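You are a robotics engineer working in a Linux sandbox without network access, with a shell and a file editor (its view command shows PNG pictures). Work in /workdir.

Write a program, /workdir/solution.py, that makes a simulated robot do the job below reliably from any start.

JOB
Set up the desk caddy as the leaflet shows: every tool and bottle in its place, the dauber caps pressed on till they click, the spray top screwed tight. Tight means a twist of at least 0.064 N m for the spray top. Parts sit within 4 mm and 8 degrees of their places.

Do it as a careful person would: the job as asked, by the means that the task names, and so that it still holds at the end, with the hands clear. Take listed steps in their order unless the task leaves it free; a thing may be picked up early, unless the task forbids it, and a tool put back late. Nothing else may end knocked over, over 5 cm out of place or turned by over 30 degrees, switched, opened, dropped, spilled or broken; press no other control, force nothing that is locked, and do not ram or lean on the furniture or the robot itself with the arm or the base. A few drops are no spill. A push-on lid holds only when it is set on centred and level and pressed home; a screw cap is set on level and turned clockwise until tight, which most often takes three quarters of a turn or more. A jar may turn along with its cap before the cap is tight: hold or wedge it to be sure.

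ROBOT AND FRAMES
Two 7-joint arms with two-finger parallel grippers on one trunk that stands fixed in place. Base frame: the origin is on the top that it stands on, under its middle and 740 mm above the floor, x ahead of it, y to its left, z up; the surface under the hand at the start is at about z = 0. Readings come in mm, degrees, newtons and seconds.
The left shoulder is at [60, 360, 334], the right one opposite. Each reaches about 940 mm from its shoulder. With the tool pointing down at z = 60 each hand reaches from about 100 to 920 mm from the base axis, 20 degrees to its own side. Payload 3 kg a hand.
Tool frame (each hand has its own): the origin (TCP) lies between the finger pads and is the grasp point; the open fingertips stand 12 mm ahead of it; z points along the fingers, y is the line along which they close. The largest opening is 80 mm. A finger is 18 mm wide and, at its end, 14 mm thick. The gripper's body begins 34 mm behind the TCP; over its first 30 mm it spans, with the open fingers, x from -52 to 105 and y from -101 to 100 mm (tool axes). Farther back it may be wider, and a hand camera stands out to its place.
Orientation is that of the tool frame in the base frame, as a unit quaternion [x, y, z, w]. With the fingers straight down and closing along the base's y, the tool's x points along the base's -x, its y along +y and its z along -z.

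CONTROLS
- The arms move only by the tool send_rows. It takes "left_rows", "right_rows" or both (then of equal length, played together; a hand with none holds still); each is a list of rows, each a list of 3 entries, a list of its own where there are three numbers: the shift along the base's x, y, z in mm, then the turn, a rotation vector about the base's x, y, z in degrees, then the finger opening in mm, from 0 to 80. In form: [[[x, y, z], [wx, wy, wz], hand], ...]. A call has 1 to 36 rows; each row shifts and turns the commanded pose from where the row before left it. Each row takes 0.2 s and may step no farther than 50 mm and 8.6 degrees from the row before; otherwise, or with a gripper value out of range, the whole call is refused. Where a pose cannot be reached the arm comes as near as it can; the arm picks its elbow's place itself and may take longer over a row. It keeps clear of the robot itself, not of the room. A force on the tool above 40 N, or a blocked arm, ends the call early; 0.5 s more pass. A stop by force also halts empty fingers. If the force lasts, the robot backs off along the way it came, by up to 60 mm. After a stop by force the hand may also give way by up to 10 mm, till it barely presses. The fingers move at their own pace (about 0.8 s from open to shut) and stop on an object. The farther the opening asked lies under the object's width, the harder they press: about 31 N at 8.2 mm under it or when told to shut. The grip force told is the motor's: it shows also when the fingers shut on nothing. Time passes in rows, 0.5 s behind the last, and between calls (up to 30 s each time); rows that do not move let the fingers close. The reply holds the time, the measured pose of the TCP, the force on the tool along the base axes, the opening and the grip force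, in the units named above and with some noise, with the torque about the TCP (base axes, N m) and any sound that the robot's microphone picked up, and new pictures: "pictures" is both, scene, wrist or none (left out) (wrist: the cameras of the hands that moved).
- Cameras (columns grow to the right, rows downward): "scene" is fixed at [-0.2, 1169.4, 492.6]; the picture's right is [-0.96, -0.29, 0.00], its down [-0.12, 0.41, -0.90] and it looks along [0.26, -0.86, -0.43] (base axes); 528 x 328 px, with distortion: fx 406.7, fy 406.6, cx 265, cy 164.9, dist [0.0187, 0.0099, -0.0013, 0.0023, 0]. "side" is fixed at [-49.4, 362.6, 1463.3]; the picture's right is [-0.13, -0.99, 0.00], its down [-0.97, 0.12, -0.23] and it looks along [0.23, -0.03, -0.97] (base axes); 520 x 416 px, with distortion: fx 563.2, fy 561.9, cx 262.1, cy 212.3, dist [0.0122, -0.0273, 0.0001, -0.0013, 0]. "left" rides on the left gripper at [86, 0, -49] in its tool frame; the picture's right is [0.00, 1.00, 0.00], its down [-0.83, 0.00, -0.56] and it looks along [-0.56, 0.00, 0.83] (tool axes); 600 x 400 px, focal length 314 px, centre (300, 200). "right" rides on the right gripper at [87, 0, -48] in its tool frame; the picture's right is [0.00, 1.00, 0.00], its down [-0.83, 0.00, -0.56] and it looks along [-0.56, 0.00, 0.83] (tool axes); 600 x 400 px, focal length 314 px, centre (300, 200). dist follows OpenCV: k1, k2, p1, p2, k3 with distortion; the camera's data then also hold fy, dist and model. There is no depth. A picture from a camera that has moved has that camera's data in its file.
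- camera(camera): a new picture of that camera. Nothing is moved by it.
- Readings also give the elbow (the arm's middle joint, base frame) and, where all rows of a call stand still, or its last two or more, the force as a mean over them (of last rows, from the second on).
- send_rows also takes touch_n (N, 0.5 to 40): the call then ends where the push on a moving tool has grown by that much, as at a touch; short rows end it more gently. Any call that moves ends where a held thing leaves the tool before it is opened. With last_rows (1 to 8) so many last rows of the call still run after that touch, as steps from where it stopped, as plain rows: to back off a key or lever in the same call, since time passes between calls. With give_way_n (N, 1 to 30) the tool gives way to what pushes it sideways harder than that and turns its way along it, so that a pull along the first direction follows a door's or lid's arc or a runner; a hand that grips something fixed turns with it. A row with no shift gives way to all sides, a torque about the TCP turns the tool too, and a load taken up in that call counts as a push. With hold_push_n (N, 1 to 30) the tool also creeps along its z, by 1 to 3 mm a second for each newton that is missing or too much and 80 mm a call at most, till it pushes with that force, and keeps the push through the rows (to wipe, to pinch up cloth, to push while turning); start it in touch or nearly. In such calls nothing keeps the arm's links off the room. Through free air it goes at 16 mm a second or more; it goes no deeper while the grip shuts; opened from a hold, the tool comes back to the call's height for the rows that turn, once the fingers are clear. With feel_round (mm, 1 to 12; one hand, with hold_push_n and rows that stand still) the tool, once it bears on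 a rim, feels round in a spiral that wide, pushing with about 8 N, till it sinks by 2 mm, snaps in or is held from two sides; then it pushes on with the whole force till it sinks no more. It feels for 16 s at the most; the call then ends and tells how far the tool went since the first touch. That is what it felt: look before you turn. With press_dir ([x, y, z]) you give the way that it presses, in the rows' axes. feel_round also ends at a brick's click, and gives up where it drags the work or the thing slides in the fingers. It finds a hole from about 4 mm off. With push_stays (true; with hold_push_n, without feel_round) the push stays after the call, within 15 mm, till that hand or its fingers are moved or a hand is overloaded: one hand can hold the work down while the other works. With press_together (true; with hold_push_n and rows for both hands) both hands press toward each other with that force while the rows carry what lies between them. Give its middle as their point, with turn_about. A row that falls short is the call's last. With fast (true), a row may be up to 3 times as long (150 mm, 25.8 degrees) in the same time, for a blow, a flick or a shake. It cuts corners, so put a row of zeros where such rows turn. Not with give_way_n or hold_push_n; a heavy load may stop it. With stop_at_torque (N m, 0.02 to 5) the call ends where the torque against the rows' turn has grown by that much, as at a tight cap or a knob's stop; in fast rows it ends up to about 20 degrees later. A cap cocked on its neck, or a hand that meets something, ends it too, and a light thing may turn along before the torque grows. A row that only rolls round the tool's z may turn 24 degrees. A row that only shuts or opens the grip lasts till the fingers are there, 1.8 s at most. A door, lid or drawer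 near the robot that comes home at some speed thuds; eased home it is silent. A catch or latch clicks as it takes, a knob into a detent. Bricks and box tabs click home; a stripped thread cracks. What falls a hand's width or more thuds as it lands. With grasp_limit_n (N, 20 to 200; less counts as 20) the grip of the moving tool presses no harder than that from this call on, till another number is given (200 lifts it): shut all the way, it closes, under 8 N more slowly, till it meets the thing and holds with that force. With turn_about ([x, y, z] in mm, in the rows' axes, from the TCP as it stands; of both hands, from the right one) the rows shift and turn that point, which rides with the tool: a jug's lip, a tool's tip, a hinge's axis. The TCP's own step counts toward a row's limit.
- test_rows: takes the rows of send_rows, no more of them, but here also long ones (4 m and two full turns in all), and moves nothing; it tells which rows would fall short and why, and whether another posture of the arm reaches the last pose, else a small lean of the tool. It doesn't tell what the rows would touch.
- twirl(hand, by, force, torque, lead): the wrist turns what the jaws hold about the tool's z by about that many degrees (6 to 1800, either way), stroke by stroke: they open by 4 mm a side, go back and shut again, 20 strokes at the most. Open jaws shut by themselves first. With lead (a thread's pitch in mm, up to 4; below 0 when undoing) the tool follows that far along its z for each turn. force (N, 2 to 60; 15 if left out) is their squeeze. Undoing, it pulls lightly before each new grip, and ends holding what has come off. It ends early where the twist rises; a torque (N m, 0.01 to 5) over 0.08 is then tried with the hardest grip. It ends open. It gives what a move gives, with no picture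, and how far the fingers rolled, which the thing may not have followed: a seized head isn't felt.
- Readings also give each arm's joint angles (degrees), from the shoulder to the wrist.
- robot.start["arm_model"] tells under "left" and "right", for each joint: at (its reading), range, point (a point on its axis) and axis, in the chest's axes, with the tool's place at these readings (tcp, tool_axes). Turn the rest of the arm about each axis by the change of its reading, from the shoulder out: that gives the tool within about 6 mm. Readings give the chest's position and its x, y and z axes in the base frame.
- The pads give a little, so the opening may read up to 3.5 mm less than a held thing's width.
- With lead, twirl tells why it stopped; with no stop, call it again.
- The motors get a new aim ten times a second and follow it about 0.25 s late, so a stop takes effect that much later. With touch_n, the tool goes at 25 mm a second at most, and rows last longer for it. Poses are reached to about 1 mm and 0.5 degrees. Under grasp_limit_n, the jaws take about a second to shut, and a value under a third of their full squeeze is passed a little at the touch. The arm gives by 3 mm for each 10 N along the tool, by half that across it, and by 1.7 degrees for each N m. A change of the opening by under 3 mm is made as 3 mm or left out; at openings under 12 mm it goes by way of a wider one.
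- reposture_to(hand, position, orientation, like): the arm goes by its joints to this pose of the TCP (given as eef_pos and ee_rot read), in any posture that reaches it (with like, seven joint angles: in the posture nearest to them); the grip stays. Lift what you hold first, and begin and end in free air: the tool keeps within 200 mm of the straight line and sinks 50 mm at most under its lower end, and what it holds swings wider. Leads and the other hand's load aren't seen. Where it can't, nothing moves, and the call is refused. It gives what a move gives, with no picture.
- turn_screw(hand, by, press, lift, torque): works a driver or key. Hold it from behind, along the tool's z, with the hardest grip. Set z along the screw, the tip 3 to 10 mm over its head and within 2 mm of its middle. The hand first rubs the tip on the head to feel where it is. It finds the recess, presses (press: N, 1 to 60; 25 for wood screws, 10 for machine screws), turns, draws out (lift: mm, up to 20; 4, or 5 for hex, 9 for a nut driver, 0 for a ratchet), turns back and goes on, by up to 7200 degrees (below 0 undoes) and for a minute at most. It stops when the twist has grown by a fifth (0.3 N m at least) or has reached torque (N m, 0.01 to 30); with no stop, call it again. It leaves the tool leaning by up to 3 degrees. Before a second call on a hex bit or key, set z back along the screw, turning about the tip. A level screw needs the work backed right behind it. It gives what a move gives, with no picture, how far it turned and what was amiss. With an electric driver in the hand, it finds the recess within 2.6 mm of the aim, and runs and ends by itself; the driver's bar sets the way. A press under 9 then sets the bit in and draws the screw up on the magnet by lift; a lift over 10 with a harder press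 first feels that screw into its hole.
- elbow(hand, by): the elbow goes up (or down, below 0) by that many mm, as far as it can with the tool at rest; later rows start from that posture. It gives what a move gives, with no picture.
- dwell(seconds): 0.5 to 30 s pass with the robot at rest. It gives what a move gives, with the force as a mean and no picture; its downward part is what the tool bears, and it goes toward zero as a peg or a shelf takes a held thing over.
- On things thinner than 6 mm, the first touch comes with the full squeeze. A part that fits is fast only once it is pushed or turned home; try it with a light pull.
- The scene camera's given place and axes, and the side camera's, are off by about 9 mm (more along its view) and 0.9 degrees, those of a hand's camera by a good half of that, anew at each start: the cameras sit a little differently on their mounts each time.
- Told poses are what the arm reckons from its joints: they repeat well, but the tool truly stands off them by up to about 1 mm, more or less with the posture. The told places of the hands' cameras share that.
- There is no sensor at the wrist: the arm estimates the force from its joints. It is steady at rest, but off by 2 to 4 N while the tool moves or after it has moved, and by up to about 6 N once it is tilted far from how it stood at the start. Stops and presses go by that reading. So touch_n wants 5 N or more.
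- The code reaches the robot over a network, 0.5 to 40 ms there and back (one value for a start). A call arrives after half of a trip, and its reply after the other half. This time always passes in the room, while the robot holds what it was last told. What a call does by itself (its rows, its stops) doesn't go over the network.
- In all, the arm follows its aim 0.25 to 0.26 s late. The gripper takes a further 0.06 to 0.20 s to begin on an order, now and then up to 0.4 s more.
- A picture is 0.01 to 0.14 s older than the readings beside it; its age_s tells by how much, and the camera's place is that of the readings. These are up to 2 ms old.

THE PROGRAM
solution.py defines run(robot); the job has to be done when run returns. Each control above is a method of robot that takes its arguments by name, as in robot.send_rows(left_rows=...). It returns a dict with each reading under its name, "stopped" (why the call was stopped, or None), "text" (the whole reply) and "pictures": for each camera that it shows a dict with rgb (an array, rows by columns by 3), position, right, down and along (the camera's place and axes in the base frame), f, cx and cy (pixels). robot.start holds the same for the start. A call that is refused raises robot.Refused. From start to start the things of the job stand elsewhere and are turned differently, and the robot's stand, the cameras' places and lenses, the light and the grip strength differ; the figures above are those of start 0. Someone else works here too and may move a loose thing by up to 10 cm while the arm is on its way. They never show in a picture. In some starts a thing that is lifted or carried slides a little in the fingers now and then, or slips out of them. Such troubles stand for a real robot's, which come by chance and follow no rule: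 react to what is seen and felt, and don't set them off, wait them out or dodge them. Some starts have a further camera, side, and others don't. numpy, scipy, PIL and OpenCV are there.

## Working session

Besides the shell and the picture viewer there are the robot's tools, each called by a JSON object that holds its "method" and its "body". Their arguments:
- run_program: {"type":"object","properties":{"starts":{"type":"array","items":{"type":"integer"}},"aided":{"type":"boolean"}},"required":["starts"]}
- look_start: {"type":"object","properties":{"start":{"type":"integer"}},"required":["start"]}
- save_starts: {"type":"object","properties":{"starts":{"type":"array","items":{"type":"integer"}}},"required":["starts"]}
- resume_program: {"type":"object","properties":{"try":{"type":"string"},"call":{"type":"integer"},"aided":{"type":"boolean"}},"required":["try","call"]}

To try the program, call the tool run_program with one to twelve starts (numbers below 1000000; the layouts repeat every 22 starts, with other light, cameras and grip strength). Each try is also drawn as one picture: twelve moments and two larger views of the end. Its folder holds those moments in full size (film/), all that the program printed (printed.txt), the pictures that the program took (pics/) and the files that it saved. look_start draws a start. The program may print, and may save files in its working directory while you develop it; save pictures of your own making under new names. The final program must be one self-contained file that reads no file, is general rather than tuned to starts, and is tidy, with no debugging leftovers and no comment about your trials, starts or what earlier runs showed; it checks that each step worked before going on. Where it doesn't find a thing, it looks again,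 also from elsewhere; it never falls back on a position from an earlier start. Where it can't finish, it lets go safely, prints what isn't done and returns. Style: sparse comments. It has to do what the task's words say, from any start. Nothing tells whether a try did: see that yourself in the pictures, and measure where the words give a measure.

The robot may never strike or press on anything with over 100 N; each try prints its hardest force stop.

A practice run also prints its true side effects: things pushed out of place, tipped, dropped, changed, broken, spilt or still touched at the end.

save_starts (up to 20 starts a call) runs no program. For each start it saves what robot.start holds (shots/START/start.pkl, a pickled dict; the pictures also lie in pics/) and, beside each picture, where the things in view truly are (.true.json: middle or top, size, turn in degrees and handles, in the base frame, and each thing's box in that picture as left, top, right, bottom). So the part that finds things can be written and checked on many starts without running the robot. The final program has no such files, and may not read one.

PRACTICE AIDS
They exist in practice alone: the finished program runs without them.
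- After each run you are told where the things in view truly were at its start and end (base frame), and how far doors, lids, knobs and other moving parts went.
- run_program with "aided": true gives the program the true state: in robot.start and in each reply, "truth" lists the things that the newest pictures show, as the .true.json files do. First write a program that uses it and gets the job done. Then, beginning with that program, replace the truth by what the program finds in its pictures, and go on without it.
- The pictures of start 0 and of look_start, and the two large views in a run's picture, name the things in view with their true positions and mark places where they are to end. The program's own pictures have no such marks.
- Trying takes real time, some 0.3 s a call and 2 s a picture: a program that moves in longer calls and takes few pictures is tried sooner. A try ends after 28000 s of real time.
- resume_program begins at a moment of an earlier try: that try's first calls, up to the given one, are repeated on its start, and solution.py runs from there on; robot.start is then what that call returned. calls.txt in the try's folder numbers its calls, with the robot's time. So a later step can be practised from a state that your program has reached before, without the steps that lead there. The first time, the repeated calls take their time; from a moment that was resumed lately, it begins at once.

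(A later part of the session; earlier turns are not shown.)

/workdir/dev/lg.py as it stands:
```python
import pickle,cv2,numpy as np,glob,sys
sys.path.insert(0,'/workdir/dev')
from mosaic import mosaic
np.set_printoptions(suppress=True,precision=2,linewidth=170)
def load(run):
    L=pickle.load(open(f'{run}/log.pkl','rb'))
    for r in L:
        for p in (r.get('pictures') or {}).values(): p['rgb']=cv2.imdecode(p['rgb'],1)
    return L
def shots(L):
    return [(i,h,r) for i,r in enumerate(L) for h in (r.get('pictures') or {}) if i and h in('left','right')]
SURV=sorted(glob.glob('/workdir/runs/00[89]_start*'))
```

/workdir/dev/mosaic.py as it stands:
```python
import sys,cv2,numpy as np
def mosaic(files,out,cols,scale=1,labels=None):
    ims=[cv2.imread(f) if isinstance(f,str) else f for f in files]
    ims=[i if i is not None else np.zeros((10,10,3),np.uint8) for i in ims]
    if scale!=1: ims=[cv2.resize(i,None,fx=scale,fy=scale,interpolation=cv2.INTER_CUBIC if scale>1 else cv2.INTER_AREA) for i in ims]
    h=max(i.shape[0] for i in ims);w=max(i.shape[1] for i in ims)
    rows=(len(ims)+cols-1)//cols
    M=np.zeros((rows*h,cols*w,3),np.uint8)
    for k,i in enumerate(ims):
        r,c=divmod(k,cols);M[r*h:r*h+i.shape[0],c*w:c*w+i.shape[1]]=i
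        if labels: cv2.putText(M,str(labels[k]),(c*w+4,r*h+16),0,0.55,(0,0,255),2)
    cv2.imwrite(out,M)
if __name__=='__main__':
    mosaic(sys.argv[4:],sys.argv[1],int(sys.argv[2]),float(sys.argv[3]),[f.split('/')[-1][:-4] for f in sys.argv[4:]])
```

```bash
cd /workdir && ls src && grep -n "hold_push\|def \|for " dev/exp9.py dev/exp10.py dev/exp8.py | cut -c1-220 | head -50
```

```text
10_kin.py
20_shapes.py
30_vision.py
40_world.py
50_arm.py
60_plan.py
dev/exp9.py:1:def run(robot):
dev/exp9.py:3:    for k in HANDS: x.go(k,x.cur(k).at_height(360))
dev/exp9.py:5:    for rep in range(3):
dev/exp9.py:6:      for name,z,w in (('dome brush',38,80),('black dauber',58,55),('pink dauber',58,55),('spritz bottle',54,55),('mini mister',68,40)):
dev/exp9.py:18:        way=[T.raised(k) for k in (15,40,80,120)]+[T.raised(120).shifted([-20*k,20*k,0]) for k in (1,3,5,3,1,0)]+[T.raised(40)]
dev/exp9.py:20:        for k,P in enumerate(way):
dev/exp10.py:1:def run(robot):
dev/exp10.py:3:    for k in HANDS: x.go(k,x.cur(k).at_height(360))
dev/exp10.py:6:    def sh(name): 
dev/exp10.py:11:    if x.cur(h).p[2]>75: x.grip(h,0,10,hold_push_n=10,feel_round=4);x.say(h,'feel');x.go(h,T.raised(-3),mm=5,touch_n=8);x.say(h,'put')
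dev/exp10.py:14:    for yaw,lean,d in ((-89,34,130),(-89,10,150),(-40,20,150)): x.go(h,camview(cup([0,0,84]),yaw,lean,d),w=80,rest=3,pictures='wrist')
dev/exp10.py:16:    for name,Ln,s,lean,z,ang,app in (('glue pen',122,86,45,19.5,-60,-100),('mop brush',164,86,24,20,60,-160),('detail brush',145,86,35,19,180,-89)):
dev/exp10.py:23:            x.grip(h,0,10,hold_push_n=8,feel_round=4,press_dir=[0,0,-1]);x.say(h,'feel');x.go(h,x.cur(h).at_height(T.p[2]-64),mm=5,touch_n=6);x.say(h,'put')
dev/exp8.py:1:def run(robot):
dev/exp8.py:12:    def show():
```

```bash
cd /workdir && grep -l "hold_push" runs/0*/solution.py; cat dev/exp7.py | cut -c1-260; for r in 018 019 020; do echo == $r; cut -c1-170 runs/${r}_start56/printed.txt | head -24; done
```

```text
runs/014_start56/solution.py
runs/017_start56/solution.py
runs/019_start56/solution.py
runs/020_start56/solution.py
runs/021_start56/solution.py
runs/022_start56/solution.py
runs/025_start78/solution.py
def run(robot):
    x=PP(robot);h='right';x.w[h]=0
    def rep(tag):
        r=x.r;t=tru(x,'spritz bottle');print(tag,'z',r[h+'_eef_pos'][2],'F',r[h+'_contact_force'][2],'Tz',r[h+'_wrist_torque'][2],'b',t['yaw'],t['tilt'],r.get('heard',''),(r['stopped'] or '')[20:70],end='|')
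    T0=x.cur(h)
    for s,F in enumerate((18,18,18,18,18,18,25)):
        x.grip(h,0,5,hold_push_n=F);rep('\npush')
        for k in range(4):
            x.call('send_rows',right_rows=[[[0,0,0],[0,0,-10],0]]*3,hold_push_n=F);rep('')
        z=x.cur(h).p[2]
        x.call('send_rows',right_rows=[[[0,0,F*.45/2],[0,0,0],0]]*2);rep('\nease')
        x.grip(h,32)
        x.go(h,T0.at_height(z+(2 if s==0 else 0)),rest=1);x.grip(h,0);rep('shut')
    x.grip(h,32);x.go(h,x.cur(h).raised(40),rest=2,pictures='wrist')
== 018
elbow t210 [260.2  71.6  93.6] F [ 0.4 -0.1 -0.8] T [-0.05 -0.03 -0.01] w 21.8 31.4  {'right hand out of reach, approached as far as the arm can': 'row 1'}
Traceback (most recent call last):
  File "solution.py", line 250, in run
    try: _run(robot)
         ~~~~^^^^^^^
  File "solution.py", line 225, in run
    x.call('elbow',hand=h,by=200);x.say(h,'elbow');print(x.r['right_joint angles'],x.r['right_elbow'],x.r["right joints allow a turn about the tool's z of"])
                                                                                                      ~~~^^^^^^^^^^^^^^^^^^^^^^^^^^^^^^^^^^^^^^^^^^^^^^^^^^^
KeyError: "right joints allow a turn about the tool's z of"
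== 019
touch t202 [259.8  71.5  92.7] F [ 0.1 -0.3  1.2] T [-0.15  0.1   0.1 ] w 21.8 30.8 stopped in row 7 (right hand): the force on the tool changed by as much as was asked; 
push t204 [259.9  71.7  92.6] F [-0.5 -2.1  6.1] T [-0.2   0.13  0.1 ] w 21.8 30.6  
[62.0, 14.5, 2.9, 142.1, -1.9, 23.2, -43.4]
twirl t234 [258.6  71.5  91.2] F [ 0.3 -0.7 -0.3] T [ 0.1  -0.04  0.  ] w 35.0 0.1  {'fingers rolled': 540.0, 'strokes': 4}
   truth spritz bottle [259.0, 72.0, 46.0] 129.0 0 [6.0, 85.0]
[101.3, 17.9, -32.6, 141.5, 22.0, 24.6, 119.7]
twirl t274 [258.8  69.7  88.8] F [0.  0.  0.5] T [ 0.01 -0.12 -0.05] w 35.0 0.1  {'fingers rolled': 540.0, 'strokes': 4}
   truth spritz bottle [258.0, 70.0, 46.0] 146.0 0 [6.0, 85.0]
[101.7, 18.3, -33.0, 141.7, 22.8, 24.4, 119.5]
== 020
push z 92.7 yaw 110.0 Fz 20.4 Tz 0.1 b 46.0 0  
turn z 92.4 yaw 79.9 Fz 19.4 Tz 0.11 b 46.0 1  
turn z 92.1 yaw 50.2 Fz 18.0 Tz 0.07 b 46.0 1  
turn z 91.8 yaw 20.1 Fz 20.3 Tz 0.01 b 46.0 1  
turn z 91.4 yaw -9.8 Fz 19.5 Tz 0.01 b 46.0 1  
open z 91.4 yaw -9.8 Fz -0.4 Tz 0.02 b 46.0 0  
shut z 83.6 yaw 110.2 Fz -0.4 Tz -0.04 b 46.0 0  
push z 83.4 yaw 110.4 Fz 19.0 Tz -0.05 b 46.0 0  
turn z 83.2 yaw 80.2 Fz 18.7 Tz 0.12 b 45.0 0  
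turn z 83.1 yaw 50.6 Fz 20.4 Tz 0.04 b 39.0 0  
turn z 83.0 yaw 20.3 Fz 18.9 Tz 0.05 b 26.0 0  
turn z 82.9 yaw -9.5 Fz 22.1 Tz 0.1 b 11.0 0  
open z 83.0 yaw -9.5 Fz -0.1 Tz 0.02 b 11.0 0  
shut z 78.2 yaw 110.4 Fz 9.5 Tz 0.15 b 14.0 0  
push z 78.1 yaw 110.4 Fz 19.9 Tz 0.13 b 14.0 0  
turn z 78.3 yaw 80.8 Fz 20.4 Tz 0.19 b -15.0 0  
turn z 78.4 yaw 50.8 Fz 19.6 Tz 0.14 b -44.0 0  
turn z 78.5 yaw 21.0 Fz 21.9 Tz 0.21 b -70.0 0  
turn z 78.6 yaw -9.2 Fz 20.3 Tz 0.1 b -97.0 0  
open z 78.6 yaw -8.9 Fz -0.3 Tz 0.05 b -96.0 0  
shut z 79.1 yaw 110.4 Fz 21.6 Tz -0.04 b -93.0 0  
push z 79.1 yaw 110.4 Fz 18.7 Tz -0.03 b -93.0 0  
turn z 78.9 yaw 80.3 Fz 19.8 Tz 0.09 b -123.0 0  
turn z 79.0 yaw 50.4 Fz 21.2 Tz -0.01 b -153.0 0  
```

```bash
cd /workdir && for r in 021 022; do echo == $r; cut -c1-260 runs/${r}_start56/printed.txt | head -30; done; python - <<'EOF'
import sys;sys.path.insert(0,'/workdir/dev')
from lg import *
L=load('runs/022_start56');print(L[3]['text'][:1500])
EOF
```

```text
== 021
push z 92.8 yaw 110 F [-2.1, -5.3, 16.1] Tz 0.1 b 46.0 0  
turn z 92.6 yaw 80 F [-1.0, -5.4, 16.2] Tz -0.04 b 46.0 1  
turn z 92.3 yaw 50 F [-1.1, -2.0, 12.5] Tz 0.01 b 46.0 1  
turn z 92.0 yaw 20 F [-0.6, -4.3, 15.0] Tz 0.09 b 46.0 1  
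turn z 91.5 yaw -10 F [-2.0, -4.6, 14.3] Tz -0.08 b 45.0 0  
ease z 91.5 yaw -10 F [-0.9, -1.4, 5.5] Tz -0.04 b 45.0 0  
shut z 90.2 yaw 110 F [-0.4, 1.0, -0.1] Tz -0.13 b 45.0 0  
push z 90.0 yaw 110 F [-3.2, -2.1, 14.5] Tz -0.17 b 45.0 0  
turn z 89.9 yaw 80 F [-2.5, -2.7, 14.5] Tz -0.06 b 46.0 0  
turn z 89.6 yaw 50 F [-0.9, -2.3, 13.7] Tz 0.09 b 46.0 0  
turn z 89.2 yaw 20 F [-0.3, -3.5, 15.9] Tz 0.03 b 45.0 0  
turn z 89.0 yaw -10 F [-0.4, -4.2, 16.4] Tz 0.03 b 45.0 0  
ease z 89.0 yaw -10 F [0.2, -1.8, 6.9] Tz 0.03 b 45.0 0  
shut z 87.3 yaw 110 F [-0.7, 0.7, -1.0] Tz -0.08 b 46.0 0  
push z 87.2 yaw 110 F [-2.5, -2.4, 13.9] Tz -0.04 b 46.0 0  
turn z 86.9 yaw 80 F [-1.3, -3.4, 15.8] Tz -0.04 b 45.0 0  
turn z 86.5 yaw 50 F [-0.9, -5.3, 14.9] Tz -0.01 b 45.0 0  
turn z 86.2 yaw 20 F [-1.8, -3.4, 15.2] Tz -0.03 b 45.0 0  
turn z 86.0 yaw -10 F [-1.9, -3.2, 15.2] Tz -0.05 b 45.0 0  
ease z 86.1 yaw -10 F [-0.2, -0.8, 3.3] Tz -0.03 b 45.0 0  
shut z 84.6 yaw 110 F [0.8, 0.5, 0.3] Tz -0.11 b 45.0 0  
push z 84.3 yaw 110 F [-4.4, -7.6, 27.5] Tz -0.05 b 45.0 1  
turn z 84.0 yaw 80 F [-4.1, -6.6, 26.0] Tz -0.02 b 45.0 1  
turn z 83.4 yaw 50 F [-3.4, -8.9, 28.4] Tz 0.07 b 46.0 1  
turn z 83.2 yaw 20 F [-3.8, -8.1, 30.0] Tz -0.01 b 43.0 1  
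turn z 83.0 yaw -10 F [-4.6, -7.6, 27.6] Tz -0.01 b 40.0 1  
ease z 83.2 yaw -10 F [-1.2, -0.6, 8.6] Tz 0.0 b 40.0 1  
shut z 80.3 yaw 110 F [0.0, -0.1, -0.7] Tz 0.01 b 40.0 0  
push z 80.4 yaw 110 F [-4.7, -10.7, 28.2] Tz 0.06 b 40.0 0  
turn z 80.0 yaw 81 F [-4.8, -5.6, 26.2] Tz 0.27 b 21.0 0  
== 022

push z 92.8 F 18.3 Tz 0.1 b 46.0 0  | z 92.5 F 15.3 Tz 0.02 b 46.0 1  | z 92.2 F 17.3 Tz -0.01 b 46.0 1  | z 91.8 F 19.5 Tz 0.06 b 46.0 1  | z 91.5 F 17.7 Tz -0.12 b 45.0 1  |
ease z 91.9 F -1.8 Tz -0.07 b 46.0 1  |shut z 93.8 F -0.8 Tz -0.06 b 45.0 1  |
push z 93.6 F 17.2 Tz 0.01 b 45.0 1  | z 93.2 F 17.2 Tz -0.06 b 45.0 1  | z 92.9 F 19.4 Tz -0.02 b 45.0 1  | z 92.5 F 15.7 Tz 0.02 b 45.0 1  | z 92.1 F 16.5 Tz -0.12 b 45.0 0  |
ease z 92.6 F -0.4 Tz 0.01 b 45.0 1  |shut z 92.7 F -0.3 Tz -0.12 b 45.0 1  |
push z 91.8 F 18.7 Tz -0.11 b 45.0 1  | z 91.3 F 18.4 Tz 0.11 b 45.0 1  | z 91.1 F 18.7 Tz 0.0 b 44.0 1  | z 90.8 F 17.6 Tz 0.04 b 44.0 1  | z 90.4 F 19.5 Tz -0.03 b 43.0 0  |
ease z 90.3 F 1.4 Tz 0.01 b 43.0 0  |shut z 90.7 F -0.2 Tz 0.0 b 44.0 0  |
push z 90.8 F 18.6 Tz -0.08 b 44.0 1  | z 90.6 F 15.1 Tz -0.08 b 43.0 1  | z 89.9 F 14.8 Tz 0.01 b 43.0 1  | z 89.6 F 16.2 Tz -0.05 b 43.0 0  | z 89.4 F 16.7 Tz -0.03 b 43.0 1  |
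ease z 90.7 F -1.2 Tz 0.03 b 43.0 1  |shut z 88.6 F -0.3 Tz 0.05 b 45.0 0  |
push z 88.4 F 18.1 Tz 0.04 b 45.0 1  | z 88.0 F 16.8 Tz -0.06 b 45.0 1  | z 87.5 F 18.3 Tz -0.04 b 44.0 1  | z 87.2 F 16.7 Tz -0.09 b 44.0 0  | z 86.8 F 17.8 Tz 0.0 b 43.0 0  |
ease z 87.3 F -0.6 Tz 0.02 b 43.0 0  |shut z 86.4 F 0.7 Tz 0.02 b 43.0 0  |
push z 86.2 F 17.6 Tz 0.05 b 43.0 1  | z 85.9 F 16.1 Tz 0.05 b 43.0 1  | z 85.8 F 15.7 Tz -0.04 b 43.0 1  | z 85.4 F 17.2 Tz 0.05 b 43.0 1  | z 85.0 F 17.2 Tz 0.15 b 41.0 0  |
ease z 85.0 F 0.6 Tz -0.02 b 40.0 0  |shut z 84.4 F -0.2 Tz 0.0 b 40.0 1  |
push z 84.3 F 22.9 Tz -0.02 b 40.0 1  | z 84.3 F 25.0 Tz 0.22 b 17.0 1  | z 84.3 F 24.1 Tz 0.25 b -12.0 1  | z 84.3 F 27.6 Tz 0.14 b -42.0 1  | z 84.1 F 25.6 Tz 0.26 b -72.0 1  |
ease z 85.3 F -0.5 Tz -0.08 b -73.0 0  |shut z 83.7 F 1.7 Tz -0.12 b -73.0 0  |
clock: 207.5
left_eef_pos: [200.0, 759.8, 380.3]
left_ee_rot: [-0.573, 0.82, 0.0, 0.002]
left_contact_force: [-1.1, -0.4, 1.7]
left_wrist_torque: [0.08, -0.15, -0.08]
left_width: 80.0
left_finger_force: 0.1
left_joint angles: [-68.8, -23.7, -1.8, 136.0, -0.6, 67.5, -0.3]
left_elbow: [39.1, 313.1, 656.1]
right_eef_pos: [260.0, 72.1, 92.2]
right_ee_rot: [-0.423, 0.906, -0.002, 0.004]
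right_contact_force: [-1.4, -4.9, 17.3]
right_wrist_torque: [-0.03, -0.1, -0.01]
right_width: 21.8
right_finger_force: 30.8
right_joint angles: [72.5, 14.8, -6.7, 142.0, 3.2, 23.2, 13.0]
right_elbow: [116.9, -210.1, 619.0]
right joints allow a turn about the tool's z of: [140.0, -270.0]
chest position: [-0.2, -0.0, 334.0]
chest axes: [[1.0, 0.0, 0.0002], [0.0, 1.0, 0.0], [-0.0002, 0.0, 1.0]]
```

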